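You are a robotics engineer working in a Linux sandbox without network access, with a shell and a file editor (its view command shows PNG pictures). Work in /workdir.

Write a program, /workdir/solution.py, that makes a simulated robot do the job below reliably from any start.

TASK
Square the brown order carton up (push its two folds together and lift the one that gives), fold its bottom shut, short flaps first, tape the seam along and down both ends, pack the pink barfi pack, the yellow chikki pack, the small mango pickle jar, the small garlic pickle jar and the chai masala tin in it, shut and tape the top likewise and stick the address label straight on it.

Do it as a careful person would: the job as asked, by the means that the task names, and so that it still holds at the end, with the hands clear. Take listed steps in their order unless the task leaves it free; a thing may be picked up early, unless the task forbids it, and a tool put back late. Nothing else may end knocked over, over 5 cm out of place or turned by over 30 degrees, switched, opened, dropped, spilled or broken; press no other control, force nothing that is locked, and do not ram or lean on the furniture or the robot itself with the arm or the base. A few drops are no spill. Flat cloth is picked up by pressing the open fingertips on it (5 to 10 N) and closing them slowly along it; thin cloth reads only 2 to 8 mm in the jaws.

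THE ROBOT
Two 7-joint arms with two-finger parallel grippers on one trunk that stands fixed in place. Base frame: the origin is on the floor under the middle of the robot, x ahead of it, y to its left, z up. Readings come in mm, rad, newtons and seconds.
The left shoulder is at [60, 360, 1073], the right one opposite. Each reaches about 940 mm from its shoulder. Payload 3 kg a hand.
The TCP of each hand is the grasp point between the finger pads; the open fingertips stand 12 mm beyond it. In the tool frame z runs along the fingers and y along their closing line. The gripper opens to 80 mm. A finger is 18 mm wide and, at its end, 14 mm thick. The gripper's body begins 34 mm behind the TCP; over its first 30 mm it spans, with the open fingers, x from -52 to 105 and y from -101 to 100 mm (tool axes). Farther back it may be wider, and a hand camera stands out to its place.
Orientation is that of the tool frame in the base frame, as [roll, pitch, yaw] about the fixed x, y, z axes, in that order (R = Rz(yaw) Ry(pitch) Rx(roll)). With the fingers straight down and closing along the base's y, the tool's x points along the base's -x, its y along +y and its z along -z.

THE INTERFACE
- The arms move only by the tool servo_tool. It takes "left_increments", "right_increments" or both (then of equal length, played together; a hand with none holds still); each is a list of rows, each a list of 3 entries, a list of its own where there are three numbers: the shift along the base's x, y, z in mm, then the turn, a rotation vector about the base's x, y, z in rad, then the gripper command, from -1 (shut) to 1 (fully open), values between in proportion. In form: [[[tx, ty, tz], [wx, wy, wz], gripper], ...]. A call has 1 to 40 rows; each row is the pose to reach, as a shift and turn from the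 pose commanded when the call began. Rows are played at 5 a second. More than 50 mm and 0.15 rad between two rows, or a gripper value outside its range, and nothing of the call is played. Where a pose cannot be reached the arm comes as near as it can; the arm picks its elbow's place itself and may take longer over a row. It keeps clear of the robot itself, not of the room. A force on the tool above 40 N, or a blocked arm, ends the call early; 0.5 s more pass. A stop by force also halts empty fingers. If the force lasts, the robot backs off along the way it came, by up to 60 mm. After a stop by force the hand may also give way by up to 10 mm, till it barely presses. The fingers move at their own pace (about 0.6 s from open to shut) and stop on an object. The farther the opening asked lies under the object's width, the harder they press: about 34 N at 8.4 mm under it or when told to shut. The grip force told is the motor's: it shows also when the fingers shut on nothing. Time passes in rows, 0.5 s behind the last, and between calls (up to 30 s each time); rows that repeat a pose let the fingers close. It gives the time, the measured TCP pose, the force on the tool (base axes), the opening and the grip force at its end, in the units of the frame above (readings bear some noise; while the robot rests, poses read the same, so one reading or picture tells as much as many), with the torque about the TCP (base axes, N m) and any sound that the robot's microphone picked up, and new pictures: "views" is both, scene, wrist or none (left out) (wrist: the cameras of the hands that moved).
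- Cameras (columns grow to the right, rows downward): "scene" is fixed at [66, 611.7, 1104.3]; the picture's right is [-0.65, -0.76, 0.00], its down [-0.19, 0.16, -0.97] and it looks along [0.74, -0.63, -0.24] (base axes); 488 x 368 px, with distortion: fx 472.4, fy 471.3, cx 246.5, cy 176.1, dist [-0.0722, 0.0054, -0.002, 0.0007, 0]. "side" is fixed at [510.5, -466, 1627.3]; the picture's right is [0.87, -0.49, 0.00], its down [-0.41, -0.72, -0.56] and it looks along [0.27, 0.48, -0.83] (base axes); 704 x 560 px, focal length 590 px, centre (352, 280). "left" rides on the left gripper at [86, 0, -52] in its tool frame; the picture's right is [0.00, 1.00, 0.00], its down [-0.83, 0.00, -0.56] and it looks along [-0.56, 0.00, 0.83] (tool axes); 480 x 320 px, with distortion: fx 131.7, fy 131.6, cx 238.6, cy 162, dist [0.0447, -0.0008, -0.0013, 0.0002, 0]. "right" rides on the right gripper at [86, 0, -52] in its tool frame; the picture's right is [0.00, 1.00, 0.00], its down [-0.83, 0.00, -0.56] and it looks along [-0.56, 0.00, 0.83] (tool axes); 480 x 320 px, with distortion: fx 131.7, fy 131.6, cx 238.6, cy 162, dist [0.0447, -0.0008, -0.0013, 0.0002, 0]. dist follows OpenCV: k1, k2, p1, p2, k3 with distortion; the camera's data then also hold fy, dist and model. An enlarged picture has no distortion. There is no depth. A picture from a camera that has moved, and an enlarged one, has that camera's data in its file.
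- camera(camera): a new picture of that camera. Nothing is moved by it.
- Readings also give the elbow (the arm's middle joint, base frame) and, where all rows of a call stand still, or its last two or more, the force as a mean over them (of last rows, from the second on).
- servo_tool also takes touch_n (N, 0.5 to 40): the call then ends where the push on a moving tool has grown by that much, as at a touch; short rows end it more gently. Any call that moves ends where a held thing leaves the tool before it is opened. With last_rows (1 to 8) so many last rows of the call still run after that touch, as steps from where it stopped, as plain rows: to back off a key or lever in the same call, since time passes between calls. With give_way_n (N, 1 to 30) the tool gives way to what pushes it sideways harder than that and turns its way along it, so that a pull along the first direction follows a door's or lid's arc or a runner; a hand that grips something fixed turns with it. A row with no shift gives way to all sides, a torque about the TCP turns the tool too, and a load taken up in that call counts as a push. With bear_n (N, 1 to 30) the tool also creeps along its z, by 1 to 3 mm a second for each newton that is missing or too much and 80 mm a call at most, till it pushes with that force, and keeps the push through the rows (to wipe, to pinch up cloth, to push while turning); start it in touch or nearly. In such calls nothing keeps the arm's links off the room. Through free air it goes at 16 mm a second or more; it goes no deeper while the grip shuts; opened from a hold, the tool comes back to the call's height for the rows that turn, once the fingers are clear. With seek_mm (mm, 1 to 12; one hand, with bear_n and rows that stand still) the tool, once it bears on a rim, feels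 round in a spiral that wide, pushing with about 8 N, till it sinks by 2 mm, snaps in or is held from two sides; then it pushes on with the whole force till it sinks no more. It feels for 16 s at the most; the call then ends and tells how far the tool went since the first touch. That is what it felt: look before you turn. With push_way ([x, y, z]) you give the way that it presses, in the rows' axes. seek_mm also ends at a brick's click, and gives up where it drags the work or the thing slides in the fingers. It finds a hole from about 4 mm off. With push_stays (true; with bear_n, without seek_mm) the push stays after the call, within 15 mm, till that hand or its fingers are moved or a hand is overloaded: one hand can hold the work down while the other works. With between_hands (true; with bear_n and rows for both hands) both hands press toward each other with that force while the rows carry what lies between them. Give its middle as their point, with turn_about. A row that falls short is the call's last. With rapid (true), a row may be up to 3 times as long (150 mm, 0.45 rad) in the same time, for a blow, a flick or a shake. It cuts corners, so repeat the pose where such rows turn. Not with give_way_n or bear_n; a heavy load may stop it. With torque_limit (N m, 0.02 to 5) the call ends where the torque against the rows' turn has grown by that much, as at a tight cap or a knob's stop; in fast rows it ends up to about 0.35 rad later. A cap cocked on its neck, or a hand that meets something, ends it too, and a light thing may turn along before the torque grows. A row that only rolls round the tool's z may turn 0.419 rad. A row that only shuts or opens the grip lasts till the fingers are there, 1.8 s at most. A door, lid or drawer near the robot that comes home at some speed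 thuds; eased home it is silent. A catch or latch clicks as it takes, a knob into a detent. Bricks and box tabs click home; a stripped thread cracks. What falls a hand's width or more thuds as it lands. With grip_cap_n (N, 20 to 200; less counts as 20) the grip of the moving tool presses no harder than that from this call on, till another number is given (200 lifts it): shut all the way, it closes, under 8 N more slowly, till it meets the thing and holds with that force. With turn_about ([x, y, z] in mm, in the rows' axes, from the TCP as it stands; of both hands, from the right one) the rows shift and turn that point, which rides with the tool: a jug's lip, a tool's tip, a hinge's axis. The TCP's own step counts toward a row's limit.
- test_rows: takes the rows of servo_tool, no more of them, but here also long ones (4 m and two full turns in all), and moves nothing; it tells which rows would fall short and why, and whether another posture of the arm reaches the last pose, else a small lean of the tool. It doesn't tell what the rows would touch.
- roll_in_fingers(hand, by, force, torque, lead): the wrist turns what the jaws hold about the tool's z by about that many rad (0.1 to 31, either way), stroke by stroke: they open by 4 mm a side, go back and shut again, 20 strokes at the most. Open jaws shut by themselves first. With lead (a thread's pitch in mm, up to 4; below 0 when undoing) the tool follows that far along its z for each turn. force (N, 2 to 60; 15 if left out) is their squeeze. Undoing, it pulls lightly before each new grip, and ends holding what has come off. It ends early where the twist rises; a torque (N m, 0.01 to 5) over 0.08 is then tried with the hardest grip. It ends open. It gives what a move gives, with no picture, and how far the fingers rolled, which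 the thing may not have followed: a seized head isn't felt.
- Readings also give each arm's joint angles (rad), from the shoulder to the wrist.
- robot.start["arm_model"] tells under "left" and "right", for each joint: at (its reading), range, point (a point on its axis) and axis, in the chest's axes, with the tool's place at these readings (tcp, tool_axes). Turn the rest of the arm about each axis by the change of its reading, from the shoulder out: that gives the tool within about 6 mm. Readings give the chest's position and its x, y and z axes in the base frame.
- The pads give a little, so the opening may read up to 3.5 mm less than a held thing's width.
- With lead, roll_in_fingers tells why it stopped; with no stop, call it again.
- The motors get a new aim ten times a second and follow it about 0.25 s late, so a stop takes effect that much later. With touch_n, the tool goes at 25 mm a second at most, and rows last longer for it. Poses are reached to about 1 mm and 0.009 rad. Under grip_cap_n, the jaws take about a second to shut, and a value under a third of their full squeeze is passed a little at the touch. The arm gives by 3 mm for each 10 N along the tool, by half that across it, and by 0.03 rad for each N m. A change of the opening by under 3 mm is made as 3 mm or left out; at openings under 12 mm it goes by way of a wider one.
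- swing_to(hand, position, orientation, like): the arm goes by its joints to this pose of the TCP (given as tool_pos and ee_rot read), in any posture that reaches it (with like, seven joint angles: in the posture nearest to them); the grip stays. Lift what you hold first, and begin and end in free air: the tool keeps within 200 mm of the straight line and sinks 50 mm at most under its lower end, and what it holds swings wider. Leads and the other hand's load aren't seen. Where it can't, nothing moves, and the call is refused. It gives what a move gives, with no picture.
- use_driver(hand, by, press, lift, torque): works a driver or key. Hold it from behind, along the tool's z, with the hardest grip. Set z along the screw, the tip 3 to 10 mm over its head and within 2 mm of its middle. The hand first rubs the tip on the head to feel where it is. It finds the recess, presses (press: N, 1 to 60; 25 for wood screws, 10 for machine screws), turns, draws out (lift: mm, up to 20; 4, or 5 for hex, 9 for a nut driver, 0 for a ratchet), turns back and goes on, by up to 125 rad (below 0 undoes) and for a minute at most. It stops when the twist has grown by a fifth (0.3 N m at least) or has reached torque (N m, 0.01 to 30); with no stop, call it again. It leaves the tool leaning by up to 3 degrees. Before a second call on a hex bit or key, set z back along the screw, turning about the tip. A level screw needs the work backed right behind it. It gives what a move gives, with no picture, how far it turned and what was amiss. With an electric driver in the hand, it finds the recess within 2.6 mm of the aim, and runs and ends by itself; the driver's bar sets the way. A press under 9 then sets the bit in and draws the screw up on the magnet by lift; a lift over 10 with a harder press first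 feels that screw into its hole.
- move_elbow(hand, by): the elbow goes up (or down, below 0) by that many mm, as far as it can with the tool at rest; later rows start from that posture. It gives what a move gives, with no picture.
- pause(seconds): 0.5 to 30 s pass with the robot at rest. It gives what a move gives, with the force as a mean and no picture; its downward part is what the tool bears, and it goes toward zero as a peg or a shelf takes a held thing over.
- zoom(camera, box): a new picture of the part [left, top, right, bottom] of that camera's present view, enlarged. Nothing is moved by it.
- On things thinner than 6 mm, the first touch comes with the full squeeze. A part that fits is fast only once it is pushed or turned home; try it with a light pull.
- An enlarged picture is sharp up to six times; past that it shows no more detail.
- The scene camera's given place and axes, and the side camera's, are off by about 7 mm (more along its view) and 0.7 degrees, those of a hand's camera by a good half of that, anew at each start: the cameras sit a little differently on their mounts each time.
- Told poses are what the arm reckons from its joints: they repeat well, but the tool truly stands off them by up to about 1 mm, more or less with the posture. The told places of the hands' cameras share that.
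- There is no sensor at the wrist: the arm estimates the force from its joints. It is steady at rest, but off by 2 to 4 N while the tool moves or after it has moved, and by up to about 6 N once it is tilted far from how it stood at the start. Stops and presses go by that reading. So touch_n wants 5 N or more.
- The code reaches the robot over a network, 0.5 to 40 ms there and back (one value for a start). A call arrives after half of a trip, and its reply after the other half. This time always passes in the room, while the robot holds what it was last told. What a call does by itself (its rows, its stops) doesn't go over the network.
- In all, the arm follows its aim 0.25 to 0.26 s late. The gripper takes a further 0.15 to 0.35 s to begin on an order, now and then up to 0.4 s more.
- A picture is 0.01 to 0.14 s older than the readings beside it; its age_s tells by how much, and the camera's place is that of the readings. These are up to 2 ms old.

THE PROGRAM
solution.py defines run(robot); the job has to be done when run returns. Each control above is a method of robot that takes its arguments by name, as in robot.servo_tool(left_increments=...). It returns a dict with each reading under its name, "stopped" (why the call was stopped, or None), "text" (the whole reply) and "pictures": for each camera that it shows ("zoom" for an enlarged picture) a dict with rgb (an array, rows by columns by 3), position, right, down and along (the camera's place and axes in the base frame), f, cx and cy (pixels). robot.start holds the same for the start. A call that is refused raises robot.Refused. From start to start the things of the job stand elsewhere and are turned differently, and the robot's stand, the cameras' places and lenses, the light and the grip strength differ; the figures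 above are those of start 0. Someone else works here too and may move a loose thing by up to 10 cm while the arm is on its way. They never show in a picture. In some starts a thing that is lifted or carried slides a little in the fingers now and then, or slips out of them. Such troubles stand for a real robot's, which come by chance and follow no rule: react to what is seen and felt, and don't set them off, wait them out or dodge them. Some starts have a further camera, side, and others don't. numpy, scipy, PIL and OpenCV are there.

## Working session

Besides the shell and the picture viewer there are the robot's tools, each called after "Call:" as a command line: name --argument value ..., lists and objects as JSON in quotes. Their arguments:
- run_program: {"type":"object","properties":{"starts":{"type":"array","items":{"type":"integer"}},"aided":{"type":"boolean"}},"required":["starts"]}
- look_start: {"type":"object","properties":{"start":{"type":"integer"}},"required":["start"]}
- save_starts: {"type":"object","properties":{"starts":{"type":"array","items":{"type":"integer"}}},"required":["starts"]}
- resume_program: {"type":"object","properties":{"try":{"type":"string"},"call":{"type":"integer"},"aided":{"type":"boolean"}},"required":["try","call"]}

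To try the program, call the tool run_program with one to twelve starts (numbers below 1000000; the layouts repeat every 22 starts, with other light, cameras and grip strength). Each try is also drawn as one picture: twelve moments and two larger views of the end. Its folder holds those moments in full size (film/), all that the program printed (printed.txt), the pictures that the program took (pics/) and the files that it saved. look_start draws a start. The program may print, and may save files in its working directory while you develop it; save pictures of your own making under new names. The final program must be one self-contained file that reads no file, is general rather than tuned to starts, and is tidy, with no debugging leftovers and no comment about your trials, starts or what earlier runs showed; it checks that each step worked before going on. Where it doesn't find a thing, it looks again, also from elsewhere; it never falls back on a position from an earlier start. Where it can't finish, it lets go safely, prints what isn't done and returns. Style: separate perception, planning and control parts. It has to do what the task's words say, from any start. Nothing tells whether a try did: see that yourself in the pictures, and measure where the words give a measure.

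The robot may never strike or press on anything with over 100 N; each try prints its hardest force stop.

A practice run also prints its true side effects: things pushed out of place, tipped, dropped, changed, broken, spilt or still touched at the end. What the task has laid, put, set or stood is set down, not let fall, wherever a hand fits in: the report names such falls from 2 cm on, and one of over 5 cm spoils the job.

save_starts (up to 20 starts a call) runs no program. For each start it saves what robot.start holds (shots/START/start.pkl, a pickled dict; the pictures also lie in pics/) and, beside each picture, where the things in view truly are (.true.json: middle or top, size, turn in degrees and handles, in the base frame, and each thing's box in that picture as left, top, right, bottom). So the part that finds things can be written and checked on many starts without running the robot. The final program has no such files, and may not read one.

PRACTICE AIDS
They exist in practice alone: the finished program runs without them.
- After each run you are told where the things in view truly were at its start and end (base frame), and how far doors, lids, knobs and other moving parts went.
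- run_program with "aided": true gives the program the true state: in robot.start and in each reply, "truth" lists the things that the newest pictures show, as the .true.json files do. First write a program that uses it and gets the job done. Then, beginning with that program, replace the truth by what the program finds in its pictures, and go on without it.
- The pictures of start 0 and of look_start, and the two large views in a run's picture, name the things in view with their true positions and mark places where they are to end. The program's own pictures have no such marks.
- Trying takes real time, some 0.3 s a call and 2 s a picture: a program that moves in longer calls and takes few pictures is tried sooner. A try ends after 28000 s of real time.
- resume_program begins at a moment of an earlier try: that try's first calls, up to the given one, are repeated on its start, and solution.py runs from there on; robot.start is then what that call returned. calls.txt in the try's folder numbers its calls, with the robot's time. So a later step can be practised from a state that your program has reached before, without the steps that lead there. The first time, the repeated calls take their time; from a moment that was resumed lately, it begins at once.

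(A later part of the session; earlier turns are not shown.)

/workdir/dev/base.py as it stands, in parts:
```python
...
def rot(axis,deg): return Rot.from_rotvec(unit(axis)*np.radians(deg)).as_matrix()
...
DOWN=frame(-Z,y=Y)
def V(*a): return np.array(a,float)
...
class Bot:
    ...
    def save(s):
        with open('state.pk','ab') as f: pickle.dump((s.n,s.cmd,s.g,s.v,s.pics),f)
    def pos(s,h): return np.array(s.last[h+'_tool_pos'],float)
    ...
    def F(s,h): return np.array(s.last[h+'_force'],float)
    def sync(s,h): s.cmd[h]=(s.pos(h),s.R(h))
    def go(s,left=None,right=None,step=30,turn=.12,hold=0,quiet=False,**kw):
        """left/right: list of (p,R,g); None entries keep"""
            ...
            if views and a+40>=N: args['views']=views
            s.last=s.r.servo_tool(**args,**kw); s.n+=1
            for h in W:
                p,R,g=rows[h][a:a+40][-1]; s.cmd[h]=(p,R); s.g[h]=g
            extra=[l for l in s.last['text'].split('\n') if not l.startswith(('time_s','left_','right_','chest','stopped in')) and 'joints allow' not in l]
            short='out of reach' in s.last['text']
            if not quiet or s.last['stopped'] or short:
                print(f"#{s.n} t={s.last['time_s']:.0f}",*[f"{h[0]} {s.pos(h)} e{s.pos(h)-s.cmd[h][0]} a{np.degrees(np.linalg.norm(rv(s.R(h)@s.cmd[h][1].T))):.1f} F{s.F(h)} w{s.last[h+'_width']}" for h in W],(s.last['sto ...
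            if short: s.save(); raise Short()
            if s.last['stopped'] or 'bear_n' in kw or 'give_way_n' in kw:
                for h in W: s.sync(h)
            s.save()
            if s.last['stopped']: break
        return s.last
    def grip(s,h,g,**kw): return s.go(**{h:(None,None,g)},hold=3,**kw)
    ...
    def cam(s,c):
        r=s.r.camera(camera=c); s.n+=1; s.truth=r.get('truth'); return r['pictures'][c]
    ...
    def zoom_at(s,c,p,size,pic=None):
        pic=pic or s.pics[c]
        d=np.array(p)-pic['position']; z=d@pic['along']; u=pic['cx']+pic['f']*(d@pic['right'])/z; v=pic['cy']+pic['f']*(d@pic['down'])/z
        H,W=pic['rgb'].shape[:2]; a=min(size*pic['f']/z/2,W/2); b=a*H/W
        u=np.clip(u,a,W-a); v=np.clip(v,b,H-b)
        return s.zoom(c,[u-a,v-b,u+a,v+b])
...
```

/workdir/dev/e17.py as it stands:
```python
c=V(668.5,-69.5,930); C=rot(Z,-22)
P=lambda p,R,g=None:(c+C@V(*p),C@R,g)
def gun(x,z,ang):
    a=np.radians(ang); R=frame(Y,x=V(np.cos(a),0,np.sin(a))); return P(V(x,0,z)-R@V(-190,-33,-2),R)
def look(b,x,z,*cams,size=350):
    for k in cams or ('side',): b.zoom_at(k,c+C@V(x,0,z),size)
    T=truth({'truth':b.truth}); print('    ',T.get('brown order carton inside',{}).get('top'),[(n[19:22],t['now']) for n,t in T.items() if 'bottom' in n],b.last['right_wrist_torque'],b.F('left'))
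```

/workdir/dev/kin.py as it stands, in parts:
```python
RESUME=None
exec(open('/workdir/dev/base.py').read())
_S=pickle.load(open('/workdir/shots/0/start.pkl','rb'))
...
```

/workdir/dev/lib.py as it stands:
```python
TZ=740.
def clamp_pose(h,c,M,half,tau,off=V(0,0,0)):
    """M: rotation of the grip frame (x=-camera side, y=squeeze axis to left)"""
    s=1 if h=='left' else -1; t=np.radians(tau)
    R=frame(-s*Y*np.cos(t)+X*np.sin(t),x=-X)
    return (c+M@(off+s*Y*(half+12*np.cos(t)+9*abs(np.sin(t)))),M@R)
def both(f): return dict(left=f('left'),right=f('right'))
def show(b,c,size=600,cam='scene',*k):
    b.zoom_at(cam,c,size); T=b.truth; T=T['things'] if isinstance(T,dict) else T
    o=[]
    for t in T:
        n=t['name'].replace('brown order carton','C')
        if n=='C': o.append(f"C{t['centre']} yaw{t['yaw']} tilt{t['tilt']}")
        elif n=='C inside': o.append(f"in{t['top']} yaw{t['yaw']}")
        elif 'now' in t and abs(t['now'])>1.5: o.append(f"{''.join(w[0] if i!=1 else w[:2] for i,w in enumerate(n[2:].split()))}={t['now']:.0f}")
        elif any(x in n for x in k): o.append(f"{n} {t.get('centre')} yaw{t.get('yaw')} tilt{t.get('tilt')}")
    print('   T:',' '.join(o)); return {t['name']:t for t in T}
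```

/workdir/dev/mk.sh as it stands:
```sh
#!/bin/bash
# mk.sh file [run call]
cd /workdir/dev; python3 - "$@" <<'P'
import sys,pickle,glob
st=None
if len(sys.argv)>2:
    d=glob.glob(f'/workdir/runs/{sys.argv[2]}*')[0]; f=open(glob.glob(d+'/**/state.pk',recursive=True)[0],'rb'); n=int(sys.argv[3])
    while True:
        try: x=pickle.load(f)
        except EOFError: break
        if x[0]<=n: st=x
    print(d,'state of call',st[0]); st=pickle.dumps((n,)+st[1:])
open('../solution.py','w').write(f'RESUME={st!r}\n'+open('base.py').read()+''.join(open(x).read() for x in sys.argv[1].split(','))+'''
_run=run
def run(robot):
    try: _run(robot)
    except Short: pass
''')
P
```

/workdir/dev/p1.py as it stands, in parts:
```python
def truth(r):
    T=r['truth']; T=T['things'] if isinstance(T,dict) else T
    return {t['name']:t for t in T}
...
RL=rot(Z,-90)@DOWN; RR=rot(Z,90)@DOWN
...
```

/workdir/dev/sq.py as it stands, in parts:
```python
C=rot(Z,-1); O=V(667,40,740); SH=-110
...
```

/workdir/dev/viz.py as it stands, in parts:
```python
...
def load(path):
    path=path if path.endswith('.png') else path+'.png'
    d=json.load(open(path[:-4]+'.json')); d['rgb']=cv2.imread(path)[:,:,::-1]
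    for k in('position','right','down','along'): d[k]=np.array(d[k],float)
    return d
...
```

Call:
resume_program --try "050_start0" --call 170 --aided true

```text
start 0: the program ran to its end; ended at 438 s after 17 calls; force stops 1, the hardest at 40 N; side effects: none; picture: runs/051_start0/film.png
truly, at the start (base frame, mm): brown order carton middle [666.0, 41.0, 742.0], turned -91.0 degrees; pink barfi pack middle [820.0, 323.0, 758.0], turned 4.0 degrees; brown order carton inside top [622.0, 42.0, 828.0], turned -91.0 degrees; yellow chikki pack middle [874.0, 240.0, 755.0], turned 12.0 degrees; small mango pickle jar middle [638.0, 236.0, 761.0], turned -77.0 degrees; small garlic pickle jar middle [715.0, 328.0, 761.0], turned -95.0 degrees; chai masala tin middle [759.0, 214.0, 761.0], turned -94.0 degrees; address label middle [885.0, -272.0, 815.0], turned -120.0 degrees; brown order carton back bottom flap middle [569.0, -127.0, 752.0], turned to 0.0 degrees (shut 90.0, open 0.0); brown order carton right bottom flap middle [572.0, -162.0, 745.0], turned to -0.0 degrees (shut 90.0, open 0.0); brown order carton back wall middle [663.0, -129.0, 752.0], turned to 178.0 degrees (shut 90.0, open 0.0); brown order carton front bottom flap middle [573.0, 43.0, 742.0], turned to 0.0 degrees (shut 90.0, open 0.0); brown order carton right wall middle [662.0, -164.0, 745.0], turned to 2.0 degrees (shut 90.0, open 0.0); brown order carton left bottom flap middle [577.0, 78.0, 749.0], turned to 0.0 degrees (shut 90.0, open 0.0); brown order carton left wall middle [667.0, 76.0, 749.0], turned to 2.0 degrees (shut 90.0, open 0.0); brown order carton back top flap middle [757.0, -131.0, 752.0], turned to 0.0 degrees (shut 90.0, open 0.0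)
truly, at the end (base frame, mm): brown order carton middle [680.0, -164.0, 792.0], turned 158.0 degrees; pink barfi pack middle [820.0, 323.0, 758.0], turned 4.0 degrees; yellow chikki pack middle [874.0, 240.0, 755.0], turned 12.0 degrees; small mango pickle jar middle [638.0, 236.0, 761.0], turned -77.0 degrees; small garlic pickle jar middle [715.0, 328.0, 761.0], turned -95.0 degrees; chai masala tin middle [759.0, 214.0, 761.0], turned -93.0 degrees; address label middle [885.0, -272.0, 815.0], turned -120.0 degrees; brown order carton front top flap middle [680.0, -164.0, 886.0], turned to 0.7 degrees (shut 90.0, open 0.0); brown order carton back top flap middle [745.0, -4.0, 886.0], turned to 1.2 degrees (shut 90.0, open 0.0); brown order carton back wall middle [745.0, -4.0, 792.0], turned to 89.9 degrees (shut 90.0, open 0.0); brown order carton right top flap middle [600.0, -38.0, 882.0], turned to 1.2 degrees (shut 90.0, open 0.0); brown order carton front bottom flap middle [696.0, -124.0, 742.0], turned to 90.0 degrees (shut 90.0, open 0.0); brown order carton back bottom flap middle [729.0, -44.0, 742.0], turned to 90.0 degrees (shut 90.0, open 0.0); brown order carton right wall middle [600.0, -38.0, 792.0], turned to 90.1 degrees (shut 90.0, open 0.0); brown order carton left top flap middle [825.0, -129.0, 882.0], turned to 0.9 degrees (shut 90.0, open 0.0); brown order carton right bottom flap middle [640.0, -54.0, 745.0], turned to 89.7 degrees (shut 90.0, open 0.0)
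truly, parts that move: brown order carton back bottom flap turns from 90 (shut) to 0 (open) degrees: 0 at the start, 0 to 90.3 on the way, 90 at the end; brown order carton right bottom flap turns from 90 (shut) to 0 (open) degrees: -0 at the start, -0 to 90 on the way, 89.7 at the end; brown order carton back wall turns from 90 (shut) to 0 (open) degrees: 178 at the start, 89.9 to 178 on the way, 89.9 at the end; brown order carton front bottom flap turns from 90 (shut) to 0 (open) degrees: 0 at the start, 0 to 90.2 on the way, 90 at the end; brown order carton right wall turns from 90 (shut) to 0 (open) degrees: 2 at the start, 2 to 90.1 on the way, 90.1 at the end; brown order carton left bottom flap turns from 90 (shut) to 0 (open) degrees: 0 at the start, 0 to 90 on the way, 89.7 at the end; brown order carton left wall turns from 90 (shut) to 0 (open) degrees: 2 at the start, 2 to 90 on the way, 90 at the end; brown order carton back top flap turns from 90 (shut) to 0 (open) degrees: 0 at the start, 0 to 1.3 on the way, 1.2 at the end
#174 t=410 l [708.2  24.1 856.8] e[  4.    7.4 -14.7] a0.2 F[ 8.5 12.  -5.3] w40.0 r [ 633.3 -163.7  868.3] e[-0.5 -6.  -3.2] a0.2 F[ -5.1 -12.4   2.8] w39.8  
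#175 t=415 l [713.1  25.3 861.4] e[  2.5   6.3 -10.1] a0.6 F[ 4.4 11.7  5.5] w40.5 r [ 641.4 -164.2  867.6] e[ 1.2 -8.9 -3.9] a1.5 F[ -0.6 -15.1   1.6] w40.7  
   T: C[655.0, -155.0, 867.0] yaw-46.0 tilt91 in[731.0, -94.0, 867.0] yaw-46.0 bwa=90 fbof=90 bbof=90 lbof=90 rbof=90 rwa=90
#177 t=416 l [714.   25.4 855. ] e[ 3.4  6.4 -8.5] a0.4 F[ 6.9 11.7  6.2] w40.0 r [ 641.8 -163.5  862.7] e[ 1.6 -8.2 -0.8] a0.9 F[ -0.4 -15.5   8.9] w40.5  
   T: C[656.0, -155.0, 863.0] yaw-110.0 tilt90 in[731.0, -92.0, 863.0] yaw-110.0 bwa=90 bbof=90 fbof=90 lwa=90 lbof=90
#182 t=426 l [683.3  38.4 848.7] e[  3.3   7.  -14.8] a0.3 F[ 8.6 10.2 -5.9] w40.0 r [ 609.4 -149.8  860.2] e[-0.2 -6.9 -3.3] a0.2 F[ -5.4 -11.5   2.8] w39.8  
#183 t=430 l [703.9  30.1 873. ] e[-11.3  12.9  33.5] a26.2 F[ 5.5  2.2 -5.4] w40.0 r [ 629.7 -158.6  883.8] e[-15.1  -1.4  44.3] a26.6 F[-1.  -2.  -0.3] w39.8 stopped in row 16 (right hand): the force on the tool passed its limit at 40 N (the readin stops so far: 1, the hardest at 40 N
   T: C[681.0, -163.0, 850.0] yaw158.0 tilt90 bwa=90 bbof=90 fbof=90 rwa=90 rbof=90 lbof=90
#185 t=435 l [717.7  23.9 835.1] e[2.5 6.7 3.6] a0.3 F[ 6.7 14.9  3.4] w40.0 r [ 644.3 -164.2  833.6] e[-0.5 -7.   2.1] a0.2 F[ -4.6 -14.7   7.6] w39.8  stops so far: 1, the hardest at 40 N
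   T: C[680.0, -164.0, 792.0] yaw158.0 tilt90 bwa=90 fbof=90 bbof=90 rwa=90 rbof=90
```

```bash
cd /workdir; ls runs/051_start0 runs/051_start0/film; python3 dev/mont.py - 4 450 film 3,4,6,7,8,9,10,11; tail -22 runs/051_start0/calls.txt | cut -c1-100 | tr '\n' ';'
```

```text
runs/051_start0:
calls.txt
film
film.png
pics
printed.txt
solution.py
state.pk

runs/051_start0/film:
00_377s.png
01_377s.png
02_399s.png
03_399s.png
04_399s.png
05_399s.png
06_422s.png
07_422s.png
08_422s.png
09_422s.png
10_438s.png
11_438s.png
/workdir/runs/051_start0 8
166 390.3 s zoom;167 393.6 s servo_tool;168 395.6 s servo_tool;169 398.5 s servo_tool;170 400.4 s servo_tool;171 404.1 s servo_tool;172 406.2 s servo_tool;173 407.7 s servo_tool;174 410.3 s servo_tool;175 414.8 s servo_tool;176 414.8 s zoom;177 416.2 s servo_tool;178 419.1 s servo_tool;179 419.1 s zoom;180 422.4 s servo_tool;181 424.0 s servo_tool;182 426.5 s servo_tool;183 430.0 s servo_tool;184 430.1 s zoom;185 434.6 s servo_tool;186 437.5 s servo_tool;187 437.5 s zoom;
```

View /tmp/a.png

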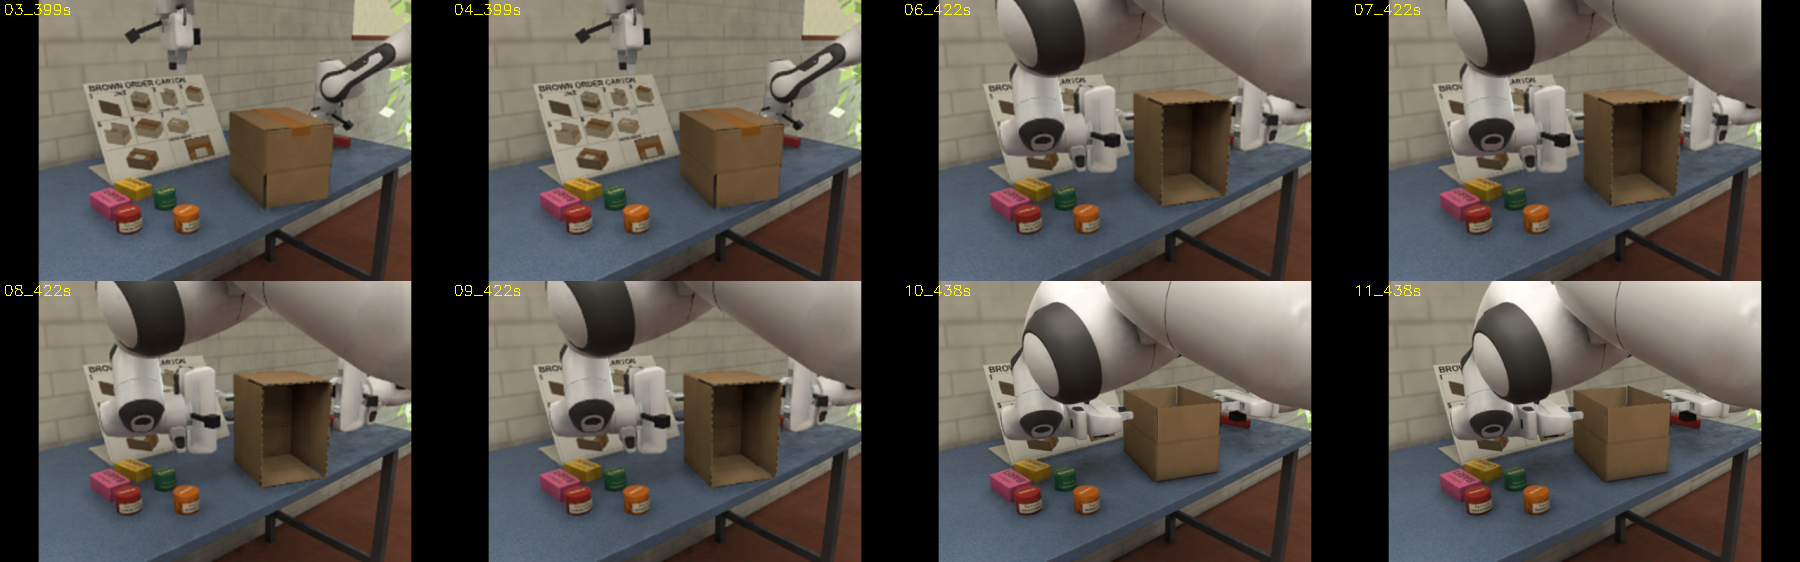

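```bash
cd /workdir/dev; cat > e21.py <<'E'
def run(robot):
    b=Bot(robot); C=rot(Z,-22); c0=V(688,-75,0); c1=V(680,-70,0); a0=270; g=V(0,0,38); half=88.5
    K=np.array([(x,0,z) for x in(-123.5,123.5) for z in(-53.5,136.5)])
    def pose(h,k,hf,up):
        M=rot(Y,a0+90*k); c=c0+(c1-c0)*k; c=V(c[0],c[1],TZ+up-(K@M.T)[:,2].min())
        return clamp_pose(h,c+C@M@g,C@rot(Y,90*k),hf,0)+(0,)
    b.go(**both(lambda h:[pose(h,0,half+35,70)]),hold=2)
    b.go(**both(lambda h:[pose(h,0,half+15,0)]),step=15); print(b.last['left_joint angles'],b.last['right_joint angles'])
    b.go(**both(lambda h:[pose(h,0,half+15,0)]),hold=4)
    for d in(2,-2,-6.5): b.go(**both(lambda h:[pose(h,0,half+d,0)]),step=3,hold=2)
    for ks in([0,.1,.2],[.3,.4,.5],[.6],[.7],[.8],[.9,1]):
        b.go(**both(lambda h:[pose(h,k,half-6.5,12) for k in ks]),step=12,turn=.09,hold=1)
        if b.last['stopped']: break
    show(b,V(*c1[:2],850))
E
./mk.sh lib.py,p1.py,e21.py 051 179
```

```text
/workdir/runs/051_start0 state of call 178
```

Call:
resume_program --try "051_start0" --call 179 --aided true

```text
start 0: the program ran to its end; ended at 439 s after 13 calls; force stops 0; side effects: order carton is still touched; order carton back is still touched; picture: runs/052_start0/film.png
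truly, at the start (base frame, mm): brown order carton middle [666.0, 41.0, 742.0], turned -91.0 degrees; pink barfi pack middle [820.0, 323.0, 758.0], turned 4.0 degrees; brown order carton inside top [622.0, 42.0, 828.0], turned -91.0 degrees; yellow chikki pack middle [874.0, 240.0, 755.0], turned 12.0 degrees; small mango pickle jar middle [638.0, 236.0, 761.0], turned -77.0 degrees; small garlic pickle jar middle [715.0, 328.0, 761.0], turned -95.0 degrees; chai masala tin middle [759.0, 214.0, 761.0], turned -94.0 degrees; address label middle [885.0, -272.0, 815.0], turned -120.0 degrees; brown order carton back bottom flap middle [569.0, -127.0, 752.0], turned to 0.0 degrees (shut 90.0, open 0.0); brown order carton right bottom flap middle [572.0, -162.0, 745.0], turned to -0.0 degrees (shut 90.0, open 0.0); brown order carton back wall middle [663.0, -129.0, 752.0], turned to 178.0 degrees (shut 90.0, open 0.0); brown order carton front bottom flap middle [573.0, 43.0, 742.0], turned to 0.0 degrees (shut 90.0, open 0.0); brown order carton right wall middle [662.0, -164.0, 745.0], turned to 2.0 degrees (shut 90.0, open 0.0); brown order carton left bottom flap middle [577.0, 78.0, 749.0], turned to 0.0 degrees (shut 90.0, open 0.0); brown order carton left wall middle [667.0, 76.0, 749.0], turned to 2.0 degrees (shut 90.0, open 0.0); brown order carton back top flap middle [757.0, -131.0, 752.0], turned to 0.0 degrees (shut 90.0, open 0.0)
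truly, at the end (base frame, mm): brown order carton middle [655.0, -157.0, 800.0], turned 157.0 degrees; pink barfi pack middle [820.0, 323.0, 758.0], turned 4.0 degrees; yellow chikki pack middle [874.0, 240.0, 755.0], turned 12.0 degrees; small mango pickle jar middle [638.0, 236.0, 761.0], turned -77.0 degrees; small garlic pickle jar middle [715.0, 328.0, 761.0], turned -95.0 degrees; chai masala tin middle [759.0, 214.0, 761.0], turned -93.0 degrees; address label middle [885.0, -272.0, 815.0], turned -120.0 degrees; brown order carton back wall middle [724.0, 3.0, 792.0], turned to 90.0 degrees (shut 90.0, open 0.0); brown order carton front top flap middle [657.0, -152.0, 894.0], turned to 0.7 degrees (shut 90.0, open 0.0); brown order carton back top flap middle [725.0, 6.0, 886.0], turned to 0.7 degrees (shut 90.0, open 0.0); brown order carton front bottom flap middle [671.0, -119.0, 747.0], turned to 90.0 degrees (shut 90.0, open 0.0); brown order carton back bottom flap middle [706.0, -39.0, 744.0], turned to 90.0 degrees (shut 90.0, open 0.0); brown order carton right bottom flap middle [616.0, -48.0, 749.0], turned to 89.7 degrees (shut 90.0, open 0.0); brown order carton right wall middle [578.0, -29.0, 796.0], turned to 90.1 degrees (shut 90.0, open 0.0); brown order carton right top flap middle [580.0, -25.0, 886.0], turned to 1.3 degrees (shut 90.0, open 0.0); brown order carton left bottom flap middle [761.0, -110.0, 749.0], turned to 89.7 degrees (shut 90.0, open 0.0)
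truly, parts that move: brown order carton back bottom flap turns from 90 (shut) to 0 (open) degrees: 0 at the start, 0 to 90.3 on the way, 90 at the end; brown order carton right bottom flap turns from 90 (shut) to 0 (open) degrees: -0 at the start, -0 to 90 on the way, 89.7 at the end; brown order carton back wall turns from 90 (shut) to 0 (open) degrees: 178 at the start, 90 to 178 on the way, 90 at the end; brown order carton front bottom flap turns from 90 (shut) to 0 (open) degrees: 0 at the start, 0 to 90.1 on the way, 90 at the end; brown order carton right wall turns from 90 (shut) to 0 (open) degrees: 2 at the start, 2 to 90.1 on the way, 90.1 at the end; brown order carton left bottom flap turns from 90 (shut) to 0 (open) degrees: 0 at the start, 0 to 90 on the way, 89.7 at the end; brown order carton left wall turns from 90 (shut) to 0 (open) degrees: 2 at the start, 2 to 90 on the way, 90 at the end; brown order carton back top flap turns from 90 (shut) to 0 (open) degrees: 0 at the start, 0 to 0.7 on the way, 0.7 at the end
#180 t=423 l [703.7  65.  919.3] e[  0.2   0.1 -14.2] a0.3 F[ 4.3 -1.5 -4.3] w40.0 r [ 603.  -187.1  929.9] e[ 1.  -0.7 -3.6] a0.5 F[ 0.3  0.4 -1.5] w39.8  
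#181 t=424 l [696.3  46.9 849.3] e[  0.3   0.6 -14.2] a0.3 F[ 3.6  0.3 -5.8] w40.0 r [ 609.9 -168.6  860. ] e[ 0.4 -0.7 -3.5] a0.5 F[-0.6 -0.1 -2.6] w39.8  
[-0.07, 1.241, 0.37, 1.124, 1.096, 1.581, -0.714] [-0.956, 1.059, 1.007, 2.182, 1.485, 0.742, -1.382]
#182 t=426 l [696.4  47.  849. ] e[  0.4   0.7 -14.5] a0.3 F[ 4.2  0.6 -6.4] w40.0 r [ 610.  -168.6  860.1] e[ 0.5 -0.7 -3.4] a0.5 F[-0.6 -0.3 -2.7] w39.8  
#183 t=428 l [691.1  34.7 848.5] e[ -0.1   0.4 -15. ] a0.3 F[ 4.8 -0.4 -5. ] w40.0 r [ 614.4 -157.   860.1] e[ 0.  -1.2 -3.4] a0.5 F[-1.  -0.5 -2.3] w39.8  
#184 t=429 l [691.   33.1 848.5] e[  1.3   2.5 -15. ] a0.2 F[ 6.5  2.4 -5.6] w40.0 r [ 616.2 -154.5  860.1] e[ 0.3 -2.4 -3.4] a0.6 F[-1.9 -4.5 -1.7] w40.0  
#185 t=430 l [691.4  33.4 848.5] e[  3.4   7.  -15. ] a0.1 F[ 9.1 10.3 -5.3] w40.0 r [ 617.5 -154.6  860.2] e[-0.1 -6.7 -3.3] a0.6 F[ -5.9 -12.    0.7] w40.0  
#186 t=432 l [690.8  34.  881.8] e[  2.7   7.3 -15.9] a0.2 F[ 7.3 11.1 -4.9] w39.8 r [ 618.1 -154.3  893. ] e[ 0.4 -6.7 -4.7] a0.4 F[ -3.9 -13.6  -1.3] w40.0  
#187 t=434 l [697.8  32.  888.7] e[  3.5   7.3 -15.3] a0.3 F[ 6.9 10.9 -5.2] w40.0 r [ 624.7 -156.8  899.3] e[ 0.8 -7.2 -4.7] a0.7 F[ -3.2 -12.   -2.8] w40.0  
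#188 t=435 l [700.4  31.5 882.6] e[  2.7   8.  -16. ] a0.1 F[ 7.5 11.7 -5.2] w40.0 r [ 627.8 -157.5  894.6] e[ 0.5 -6.7 -4. ] a0.7 F[ -2.9 -11.7  -1.6] w40.0  
#189 t=436 l [704.6  29.9 874.7] e[  3.    7.8 -14.9] a0.3 F[ 6.7 10.1 -6.2] w40.2 r [ 632.8 -159.9  885.3] e[ 1.6 -7.7 -4.3] a0.9 F[ -4.2 -13.2  -2.7] w40.0  
#190 t=438 l [708.5  28.1 861.5] e[  2.6   7.5 -15.7] a0.4 F[ 6.2 12.7 -5.4] w40.5 r [ 636.7 -161.6  873. ] e[ 1.2 -7.8 -4.2] a1.1 F[ -3.3 -13.3  -0.4] w40.0  
#191 t=439 l [717.2  24.3 831.9] e[  2.    7.1 -11.6] a0.3 F[ 4.7 11.4  2.1] w40.7 r [ 646.2 -166.1  839.3] e[ 1.4 -8.9 -4.2] a1.1 F[ -3.5 -15.7  -1.1] w40.5  
   T: C[655.0, -157.0, 800.0] yaw157.0 tilt93 bwa=90 fbof=90 bbof=90 rbof=90 rwa=90 lbof=90
```

```bash
cd /workdir/dev; python3 - <<'E'
import json,glob,numpy as np
for s in range(20):
    T={}
    for f in glob.glob(f'/workdir/shots/{s}/pics/*.true.json'):
        for t in json.load(open(f))['things']: T[t['name']]=t
    o=[]
    for k in('barfi','chikki','mango','garlic','chai'):
        t=[t for n,t in T.items() if k in n]
        if not t: o.append('-'); continue
        t=t[0]; x,y,_=t['centre']; d=np.hypot(x-60,y-360); a=np.degrees(np.arctan2(y-360,x-60))
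        o.append(f"{x:.0f},{y:.0f} d{d:.0f}"+(f" a{(t['yaw']-a+90)%180-90:.0f}" if k in('barfi','chikki') else ''))
    g=lambda k:(lambda t:f"{t['centre'][0]:.0f},{t['centre'][1]:.0f},{t['yaw']:.0f}" if t else '-')(T.get(k))
    print(s,' | '.join(o),'|| C',g('brown order carton'),'L',g('address label'),'G',g('red tape gun'))
E
sed -i "s/^            s.save()\n            if s.last/XX/" base.py; python3 - <<'E'
s=open('/workdir/dev/base.py').read()
s=s.replace("            s.save()\n            if s.last['stopped']: break","            if quiet and a+40>=N:\n                for h in W:\n                    if np.linalg.norm(s.pos(h)-s.cmd[h][0])>2.5 and np.linalg.norm(s.F(h))<9: s.sync(h)\n            s.save()\n            if s.last['stopped']: break")
open('/workdir/dev/base.py','w').write(s)
E
```

```text
0 820,323 d761 a7 | 874,240 d823 a20 | 638,236 d591 | 715,328 d656 | 759,214 d714 || C 666,41,-91 L 885,-272,-120 G -
1 811,332 d752 a-18 | 841,223 d793 a-1 | 602,244 d554 | 678,386 d619 | 689,267 d636 || C 719,32,-88 L 909,-258,-91 G -
2 826,364 d766 a16 | 858,217 d811 a-2 | 622,236 d576 | 623,368 d563 | 757,238 d708 || C 708,62,-93 L 748,-311,-86 G -
3 796,378 d736 a11 | 874,189 d832 a6 | 633,222 d589 | 653,340 d593 | 745,268 d691 || C 736,10,-104 L 888,-275,-95 G -
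4 796,334 d736 a-2 | 898,168 d860 a-8 | 661,253 d610 | 689,369 d629 | 795,226 d747 || C 737,11,-106 L 832,-308,-89 G -
5 788,357 d728 a7 | 899,223 d850 a-11 | 659,239 d611 | 633,341 d573 | 750,252 d698 || C 722,62,-87 L 911,-274,-82 G -
6 851,333 d791 a18 | 905,219 d857 a-2 | 677,187 d641 | 681,325 d622 | 791,222 d744 || C 691,17,-86 L 912,-354,-88 G -
7 876,322 d817 a-5 | 859,233 d809 a9 | 626,244 d578 | 699,377 d639 | 713,269 d659 || C 721,48,-97 L 833,-321,-83 G 766,-480,9
8 758,374 d698 a-17 | 842,267 d788 a-19 | 642,227 d597 | 616,330 d557 | 726,283 d670 || C 700,55,-96 L 899,-205,-106 G -
9 781,338 d721 a11 | 899,244 d847 a16 | 649,222 d605 | 638,329 d579 | 780,231 d731 || C 729,22,-94 L 919,-222,-85 G -
10 801,327 d742 a-2 | 867,236 d816 a27 | 629,224 d585 | 620,356 d560 | 762,224 d715 || C 736,47,-87 L 772,-304,-88 G -
11 760,356 d700 a24 | 857,216 d810 a10 | 651,247 d602 | 603,350 d543 | 763,227 d715 || C 696,47,-92 L 799,-324,-89 G -
12 850,358 d790 a2 | 847,236 d797 a21 | 649,247 d600 | 734,386 d675 | 735,271 d681 || C 695,50,-94 L 854,-319,-87 G -
13 753,374 d693 a-0 | 834,284 d778 a9 | 595,234 d550 | 627,330 d568 | 681,231 d634 || C 710,24,-96 L 884,-297,-65 G -
14 765,390 d706 a7 | 862,247 d810 a-22 | 655,231 d609 | 607,332 d548 | 747,222 d701 || C 670,40,-95 L 884,-292,-72 G -
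15 895,333 d835 a33 | 888,210 d841 a-12 | 697,245 d647 | 769,398 d710 | 787,261 d734 || C - L 958,-291,-88 G -
16 772,389 d713 a23 | 855,193 d812 a-6 | 607,256 d557 | 658,376 d598 | 702,258 d650 || C 673,57,-73 L 763,-310,-87 G -
17 786,374 d726 a14 | 866,164 d829 a16 | 664,232 d617 | 678,326 d619 | 766,249 d715 || C 668,33,-89 L 881,-273,-108 G -
18 762,328 d703 a-15 | 885,264 d831 a36 | 636,245 d587 | 616,360 d556 | 735,230 d687 || C 721,49,-96 L 895,-228,-109 G -
19 843,391 d784 a-35 | 895,162 d858 a25 | 686,226 d640 | 694,366 d634 | 782,261 d729 || C 702,31,-82 L 831,-318,-76 G -
```

```bash
cd /workdir/dev; cat > e22.py <<'E'
c=V(675,-50,740); C=rot(Z,-15)
P=lambda p,R,g=None:(c+C@V(*p),C@R,g)
G=lambda w:w/40-1
def things(b,cam='side'):
    b.zoom_at(cam,c+V(0,0,80),400); T=truth({'truth':b.truth})
    print('   ',[(n[:12],(C.T@(V(*t['centre'])-c)).round().tolist(),t['yaw'],t['tilt']) for n,t in T.items() if 'centre' in t and 'now' not in t and np.linalg.norm(V(*t['centre'])-c)<160])
def put(b,p,yaw,w,hgt,side,x,push):
    """side: +1 camera to the left"""
    R=rot(Z,yaw)@DOWN; deep=min(18,hgt*.5); p=V(p[0],p[1],740+hgt-deep+12)
    b.go(left=[(V(p[0],p[1],1000),R,G(min(80,w+22))),(p+V(0,0,50),R)],quiet=True); b.go(left=(p,),step=15,quiet=True)
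    b.grip('left',-1,grip_cap_n=20)
    Rc=RL if side>0 else RR; z=7+hgt-deep+12; y=-27*side
    b.go(left=[(V(p[0],p[1],990),),P((x,y,250),Rc)],quiet=True)
    b.go(left=P((x,y,z+15),Rc),step=12,hold=1)
    b.go(left=P((x,y,z),Rc),step=4,hold=2)
    b.grip('left',G(w+12),quiet=True)
    if push:
        s=np.sign(x); Rr=rot(Y,s*15)@Rc
        b.go(left=[P((x,y,z+deep+6),Rc)],step=10,quiet=True); b.grip('left',-1,quiet=True)
        b.go(left=[P((-s*29,y,z+deep+6),Rr),P((-s*29,y,z+2),Rr)],step=8,hold=1)
        b.go(left=[P((-s*5,y,z),Rc),P((x,y,z),Rc)],step=6,hold=1)
        b.go(left=[P((x,y,z),Rc,G(ww)) for ww in np.linspace(12,2*(push-31),6)],hold=2)
        b.go(left=[P((x*.5,y,z+5),Rc,G(30))],step=6,quiet=True)
    b.go(left=P((x*.5,y,230),Rc),step=20,quiet=True); b.cam('left'); things(b)
def run(robot):
    b=Bot(robot); C0=rot(Z,-22); c0=V(680,-70,0)
    off={'left':V(0,0,15),'right':V(0,0,3.5)}
    def pose(h,cc,CC,hf,up):
        p,R=clamp_pose(h,V(cc[0],cc[1],740+53.5+38+up),CC@rot(Y,90),hf,0); return (p+off[h],R,0)
    cc=c-V(9,-5,0)
    b.go(**both(lambda h:[pose(h,c0,C0,82,12),pose(h,cc,C,82,12),pose(h,cc,C,82,0)]),step=6,hold=1)
    b.go(**both(lambda h:[pose(h,cc,C,96,0),pose(h,cc,C,120,10),pose(h,cc,C,125,90)]),step=10,quiet=True)
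    b.go(left=(V(680,200,1020),DOWN),right=(V(600,-400,1050),DOWN),quiet=True); things(b); show(b,c+V(0,0,80),400)
    put(b,V(820,323,0)-rot(Z,4)@V(0,0,0),4,55,36,1,17,63)
E
./mk.sh lib.py,p1.py,e22.py 052 192
```

```text
/workdir/runs/052_start0 state of call 191
```

Call:
resume_program --try "052_start0" --call 192 --aided true

```text
start 0: the program ran to its end; ended at 487 s after 21 calls; force stops 0; side effects: none; picture: runs/053_start0/film.png
truly, at the start (base frame, mm): brown order carton middle [666.0, 41.0, 742.0], turned -91.0 degrees; pink barfi pack middle [820.0, 323.0, 758.0], turned 4.0 degrees; brown order carton inside top [622.0, 42.0, 828.0], turned -91.0 degrees; yellow chikki pack middle [874.0, 240.0, 755.0], turned 12.0 degrees; small mango pickle jar middle [638.0, 236.0, 761.0], turned -77.0 degrees; small garlic pickle jar middle [715.0, 328.0, 761.0], turned -95.0 degrees; chai masala tin middle [759.0, 214.0, 761.0], turned -94.0 degrees; address label middle [885.0, -272.0, 815.0], turned -120.0 degrees; brown order carton back bottom flap middle [569.0, -127.0, 752.0], turned to 0.0 degrees (shut 90.0, open 0.0); brown order carton right bottom flap middle [572.0, -162.0, 745.0], turned to -0.0 degrees (shut 90.0, open 0.0); brown order carton back wall middle [663.0, -129.0, 752.0], turned to 178.0 degrees (shut 90.0, open 0.0); brown order carton front bottom flap middle [573.0, 43.0, 742.0], turned to 0.0 degrees (shut 90.0, open 0.0); brown order carton right wall middle [662.0, -164.0, 745.0], turned to 2.0 degrees (shut 90.0, open 0.0); brown order carton left bottom flap middle [577.0, 78.0, 749.0], turned to 0.0 degrees (shut 90.0, open 0.0); brown order carton left wall middle [667.0, 76.0, 749.0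], turned to 2.0 degrees (shut 90.0, open 0.0); brown order carton back top flap middle [757.0, -131.0, 752.0], turned to 0.0 degrees (shut 90.0, open 0.0)
truly, at the end (base frame, mm): brown order carton middle [675.0, -138.0, 792.0], turned 163.0 degrees; pink barfi pack middle [750.0, -98.0, 765.0], turned -105.0 degrees; brown order carton inside top [700.0, -55.0, 748.0], turned 163.0 degrees; yellow chikki pack middle [874.0, 240.0, 755.0], turned 12.0 degrees; small mango pickle jar middle [638.0, 236.0, 761.0], turned -77.0 degrees; small garlic pickle jar middle [715.0, 328.0, 761.0], turned -95.0 degrees; chai masala tin middle [759.0, 214.0, 761.0], turned -93.0 degrees; address label middle [885.0, -272.0, 815.0], turned -120.0 degrees; brown order carton front top flap middle [675.0, -138.0, 886.0], turned to 0.7 degrees (shut 90.0, open 0.0); brown order carton right top flap middle [583.0, -20.0, 882.0], turned to -1.5 degrees (shut 90.0, open 0.0); brown order carton back top flap middle [726.0, 27.0, 886.0], turned to 0.6 degrees (shut 90.0, open 0.0); brown order carton left top flap middle [817.0, -91.0, 882.0], turned to 0.8 degrees (shut 90.0, open 0.0); brown order carton right wall middle [584.0, -20.0, 793.0], turned to 90.1 degrees (shut 90.0, open 0.0); brown order carton back wall middle [726.0, 28.0, 793.0], turned to 89.9 degrees (shut 90.0, open 0.0); brown order carton left wall middle [817.0, -91.0, 793.0], turned to 90.1 degrees (shut 90.0, open 0.0); brown order carton front bottom flap middle [688.0, -97.0, 742.0], turned to 89.9 degrees (shut 90.0, open 0.0)
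truly, parts that move: brown order carton back bottom flap turns from 90 (shut) to 0 (open) degrees: 0 at the start, 0 to 90.2 on the way, 89.9 at the end; brown order carton right bottom flap turns from 90 (shut) to 0 (open) degrees: -0 at the start, -0 to 89.9 on the way, 89.7 at the end; brown order carton back wall turns from 90 (shut) to 0 (open) degrees: 178 at the start, 89.9 to 178 on the way, 89.9 at the end; brown order carton front bottom flap turns from 90 (shut) to 0 (open) degrees: 0 at the start, 0 to 90.1 on the way, 89.9 at the end; brown order carton right wall turns from 90 (shut) to 0 (open) degrees: 2 at the start, 2 to 90.1 on the way, 90.1 at the end; brown order carton left bottom flap turns from 90 (shut) to 0 (open) degrees: 0 at the start, 0 to 89.9 on the way, 89.7 at the end; brown order carton left wall turns from 90 (shut) to 0 (open) degrees: 2 at the start, 2 to 90.1 on the way, 90.1 at the end; brown order carton back top flap turns from 90 (shut) to 0 (open) degrees: 0 at the start, 0 to 0.7 on the way, 0.6 at the end
#193 t=442 l [691.8  52.9 832.6] e[  1.5   7.1 -13.9] a0.5 F[ 2.7 10.6 -1.4] w40.5 r [ 644.1 -143.5  831.7] e[ 2.4 -7.7 -3.3] a1.1 F[ -1.7 -12.9  -1.1] w40.5  
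    [('brown order ', [-3.0, -85.0, 53.0], 163.0, 90)]
   T: C[650.0, -131.0, 793.0] yaw163.0 tilt90 in[675.0, -48.0, 748.0] yaw163.0 bwa=90 rwa=90 bbof=90 rbof=90
#200 t=457 l [819.8 322.5 769.9] e[-0.2 -0.5 -0.1] a0.4 F[-0.2 -1.5 -0.9] w55.0  
#202 t=467 l [684.2 -80.9 792.1] e[-0.2 -0.4  0.1] a0.3 F[-0.5 -0.3 -2.5] w55.0  
#203 t=468 l [684.5 -80.4 777.4] e[0.1 0.1 0.4] a0.3 F[ 0.6  0.  -2.7] w55.0  
#207 t=478 l [640.4 -68.5 778.7] e[ 0.4  0.1 -0.3] a0.2 F[ 2.3 -1.   0.5] w0.0  
#208 t=480 l [684.2 -80.7 776.7] e[-0.2 -0.2 -0.3] a0.4 F[ 0.  -0.9 -1.3] w0.0  
#209 t=483 l [684.2 -80.9 776.8] e[-0.2 -0.4 -0.2] a0.3 F[-0.3 -0.7 -1.7] w63.9  
    [('brown order ', [23.0, -85.0, 52.0], 163.0, 90), ('pink barfi p', [85.0, -27.0, 25.0], -105.0, 0)]
```

```bash
cd /workdir; python3 dev/mont.py - 2 600 -4:
```

```text
/workdir/runs/053_start0 4
```

View /tmp/a.png

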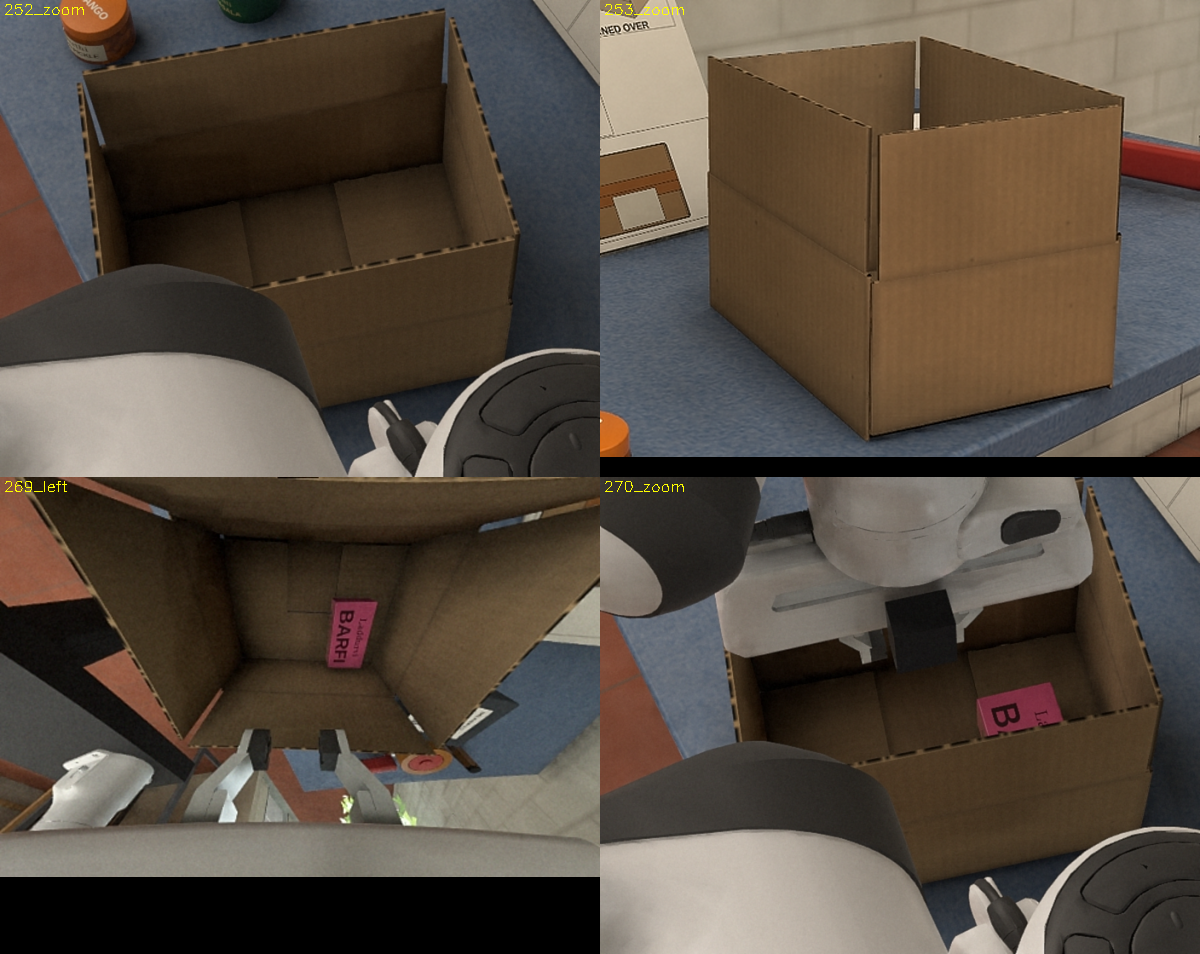

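```bash
cd /workdir/dev; cat > e23.py <<'E'
def run(robot):
    b=Bot(robot)
    b.go(right=(V(780,-250,970),rot(Z,170)@DOWN),quiet=True); p=b.cam('right'); b.zoom_at('right',V(783,-117,890),220,p)
E
./mk.sh lib.py,p1.py,e23.py 050 170
```

```text
/workdir/runs/050_start0 state of call 170
```

Call:
resume_program --try "050_start0" --call 170 --aided true

```text
start 0: the program ran to its end; ended at 406 s after 3 calls; force stops 0; side effects: none; picture: runs/054_start0/film.png
truly, at the start (base frame, mm): brown order carton middle [666.0, 41.0, 742.0], turned -91.0 degrees; pink barfi pack middle [820.0, 323.0, 758.0], turned 4.0 degrees; brown order carton inside top [622.0, 42.0, 828.0], turned -91.0 degrees; yellow chikki pack middle [874.0, 240.0, 755.0], turned 12.0 degrees; small mango pickle jar middle [638.0, 236.0, 761.0], turned -77.0 degrees; small garlic pickle jar middle [715.0, 328.0, 761.0], turned -95.0 degrees; chai masala tin middle [759.0, 214.0, 761.0], turned -94.0 degrees; address label middle [885.0, -272.0, 815.0], turned -120.0 degrees; brown order carton back bottom flap middle [569.0, -127.0, 752.0], turned to 0.0 degrees (shut 90.0, open 0.0); brown order carton right bottom flap middle [572.0, -162.0, 745.0], turned to -0.0 degrees (shut 90.0, open 0.0); brown order carton back wall middle [663.0, -129.0, 752.0], turned to 178.0 degrees (shut 90.0, open 0.0); brown order carton front bottom flap middle [573.0, 43.0, 742.0], turned to 0.0 degrees (shut 90.0, open 0.0); brown order carton right wall middle [662.0, -164.0, 745.0], turned to 2.0 degrees (shut 90.0, open 0.0); brown order carton left bottom flap middle [577.0, 78.0, 749.0], turned to 0.0 degrees (shut 90.0, open 0.0); brown order carton left wall middle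 [667.0, 76.0, 749.0], turned to 2.0 degrees (shut 90.0, open 0.0); brown order carton back top flap middle [757.0, -131.0, 752.0], turned to 0.0 degrees (shut 90.0, open 0.0)
truly, at the end (base frame, mm): brown order carton middle [636.0, -151.0, 876.0], turned -22.0 degrees; pink barfi pack middle [820.0, 323.0, 758.0], turned 4.0 degrees; brown order carton inside top [669.0, -71.0, 921.0], turned -22.0 degrees; yellow chikki pack middle [874.0, 240.0, 755.0], turned 12.0 degrees; small mango pickle jar middle [638.0, 236.0, 761.0], turned -77.0 degrees; small garlic pickle jar middle [715.0, 328.0, 761.0], turned -95.0 degrees; chai masala tin middle [759.0, 214.0, 761.0], turned -93.0 degrees; address label middle [885.0, -272.0, 815.0], turned -120.0 degrees; brown order carton right bottom flap middle [742.0, -101.0, 923.0], turned to 90.0 degrees (shut 90.0, open 0.0); brown order carton right wall middle [782.0, -117.0, 876.0], turned to 90.0 degrees (shut 90.0, open 0.0); brown order carton front bottom flap middle [653.0, -111.0, 927.0], turned to 90.1 degrees (shut 90.0, open 0.0); brown order carton right top flap middle [782.0, -117.0, 787.0], turned to 0.0 degrees (shut 90.0, open 0.0); label feeder middle [907.0, -285.0, 777.0], turned -120.0 degrees; brown order carton back bottom flap middle [685.0, -30.0, 927.0], turned to 90.3 degrees (shut 90.0, open 0.0); brown order carton back wall middle [702.0, 10.0, 876.0], turned to 90.0 degrees (shut 90.0, open 0.0); brown order carton front top flap middle [637.0, -150.0, 783.0], turned to 1.5 degrees (shut 90.0, open 0.0)
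truly, parts that move: brown order carton back bottom flap turns from 90 (shut) to 0 (open) degrees: 0 at the start, 0 to 90.3 on the way, 90.3 at the end; brown order carton right bottom flap turns from 90 (shut) to 0 (open) degrees: -0 at the start, -0 to 90 on the way, 90 at the end; brown order carton back wall turns from 90 (shut) to 0 (open) degrees: 178 at the start, 90 to 178 on the way, 90 at the end; brown order carton front bottom flap turns from 90 (shut) to 0 (open) degrees: 0 at the start, 0 to 90.1 on the way, 90.1 at the end; brown order carton right wall turns from 90 (shut) to 0 (open) degrees: 2 at the start, 2 to 90 on the way, 90 at the end; brown order carton left bottom flap turns from 90 (shut) to 0 (open) degrees: 0 at the start, 0 to 90 on the way, 90 at the end; brown order carton left wall turns from 90 (shut) to 0 (open) degrees: 2 at the start, 2 to 2 on the way, 2 at the end; brown order carton back top flap turns from 90 (shut) to 0 (open) degrees: 0 at the start, 0 to 0.7 on the way, 0.7 at the end
```

```bash
cd /workdir; python3 dev/mont.py - 2 500 -2:
```

```text
/workdir/runs/054_start0 2
```

View /tmp/a.png

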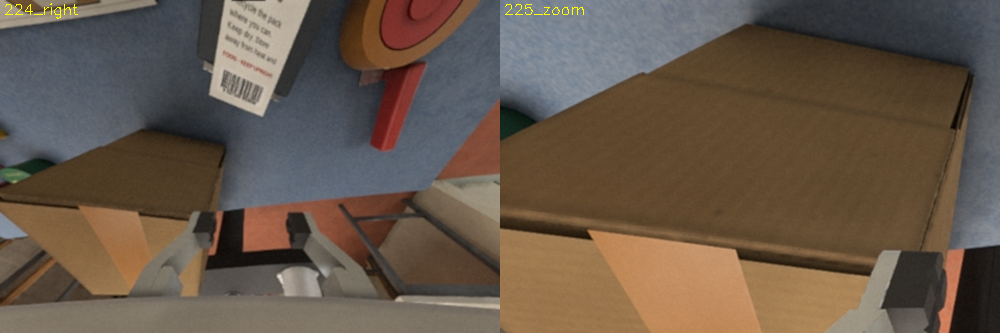

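```bash
cd /workdir/dev; cat > e24.py <<'E'
def run(robot):
    b=Bot(robot)
    def rep(tag):
        x=C.T@(b.pos('right')+b.R('right')@V(-190,-33,-2)-c); t=b.last['text']
        print(tag,x,'F',C.T@b.F('right'),'Ty %.2f'%(C.T@b.last['right_wrist_torque'])[1],'w',b.last['right_width'],t[t.find('heard'):][:30] if 'heard' in t else '')
    def mv(*W,step=5,hold=2): b.go(right=[gun(*w) for w in W],step=step,hold=hold,quiet=True,**{}); rep(W[-1])
    b.go(left=(None,None,1),hold=6,bear_n=25,push_stays=True)
    b.go(right=[gun(170,40,85),gun(142,-55,85)],quiet=True)
    b.nosync=True
    for x in(140,135,132,129,126): mv((x,-55,85),step=3)
    for z in(-40,-25,-10): mv((126,z,85))
    mv((126,-2,85),(125,4,85),(121,7,85),(110,8,85))
    mv((30,8,85),step=8)
    l=b.cmd['left'][0]; b.nosync=False
    b.go(left=[(l+V(0,0,20),),P((-90,60,60),DOWN),P((-70,200,100),DOWN)],step=15,quiet=True)
    b.nosync=True; mv((-115,8,130),step=8); b.nosync=False
    R=rot(Z,-20)@rot(Y,-45)@rot(Z,-180)@DOWN
    b.go(left=[(V(720,150,1050),RL),(V(870,30,980),R)],quiet=True); p=b.cam('left'); b.zoom_at('left',V(783,-117,890),200,p)
E
python3 - <<'E'
s=open('/workdir/dev/base.py').read()
s=s.replace("if quiet and a+40>=N:","if quiet and a+40>=N and not getattr(s,'nosync',0):")
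open('/workdir/dev/base.py','w').write(s)
E
./mk.sh lib.py,p1.py,e17.py,e24.py 044 135
```

```text
/workdir/runs/044_start0 state of call 134
```

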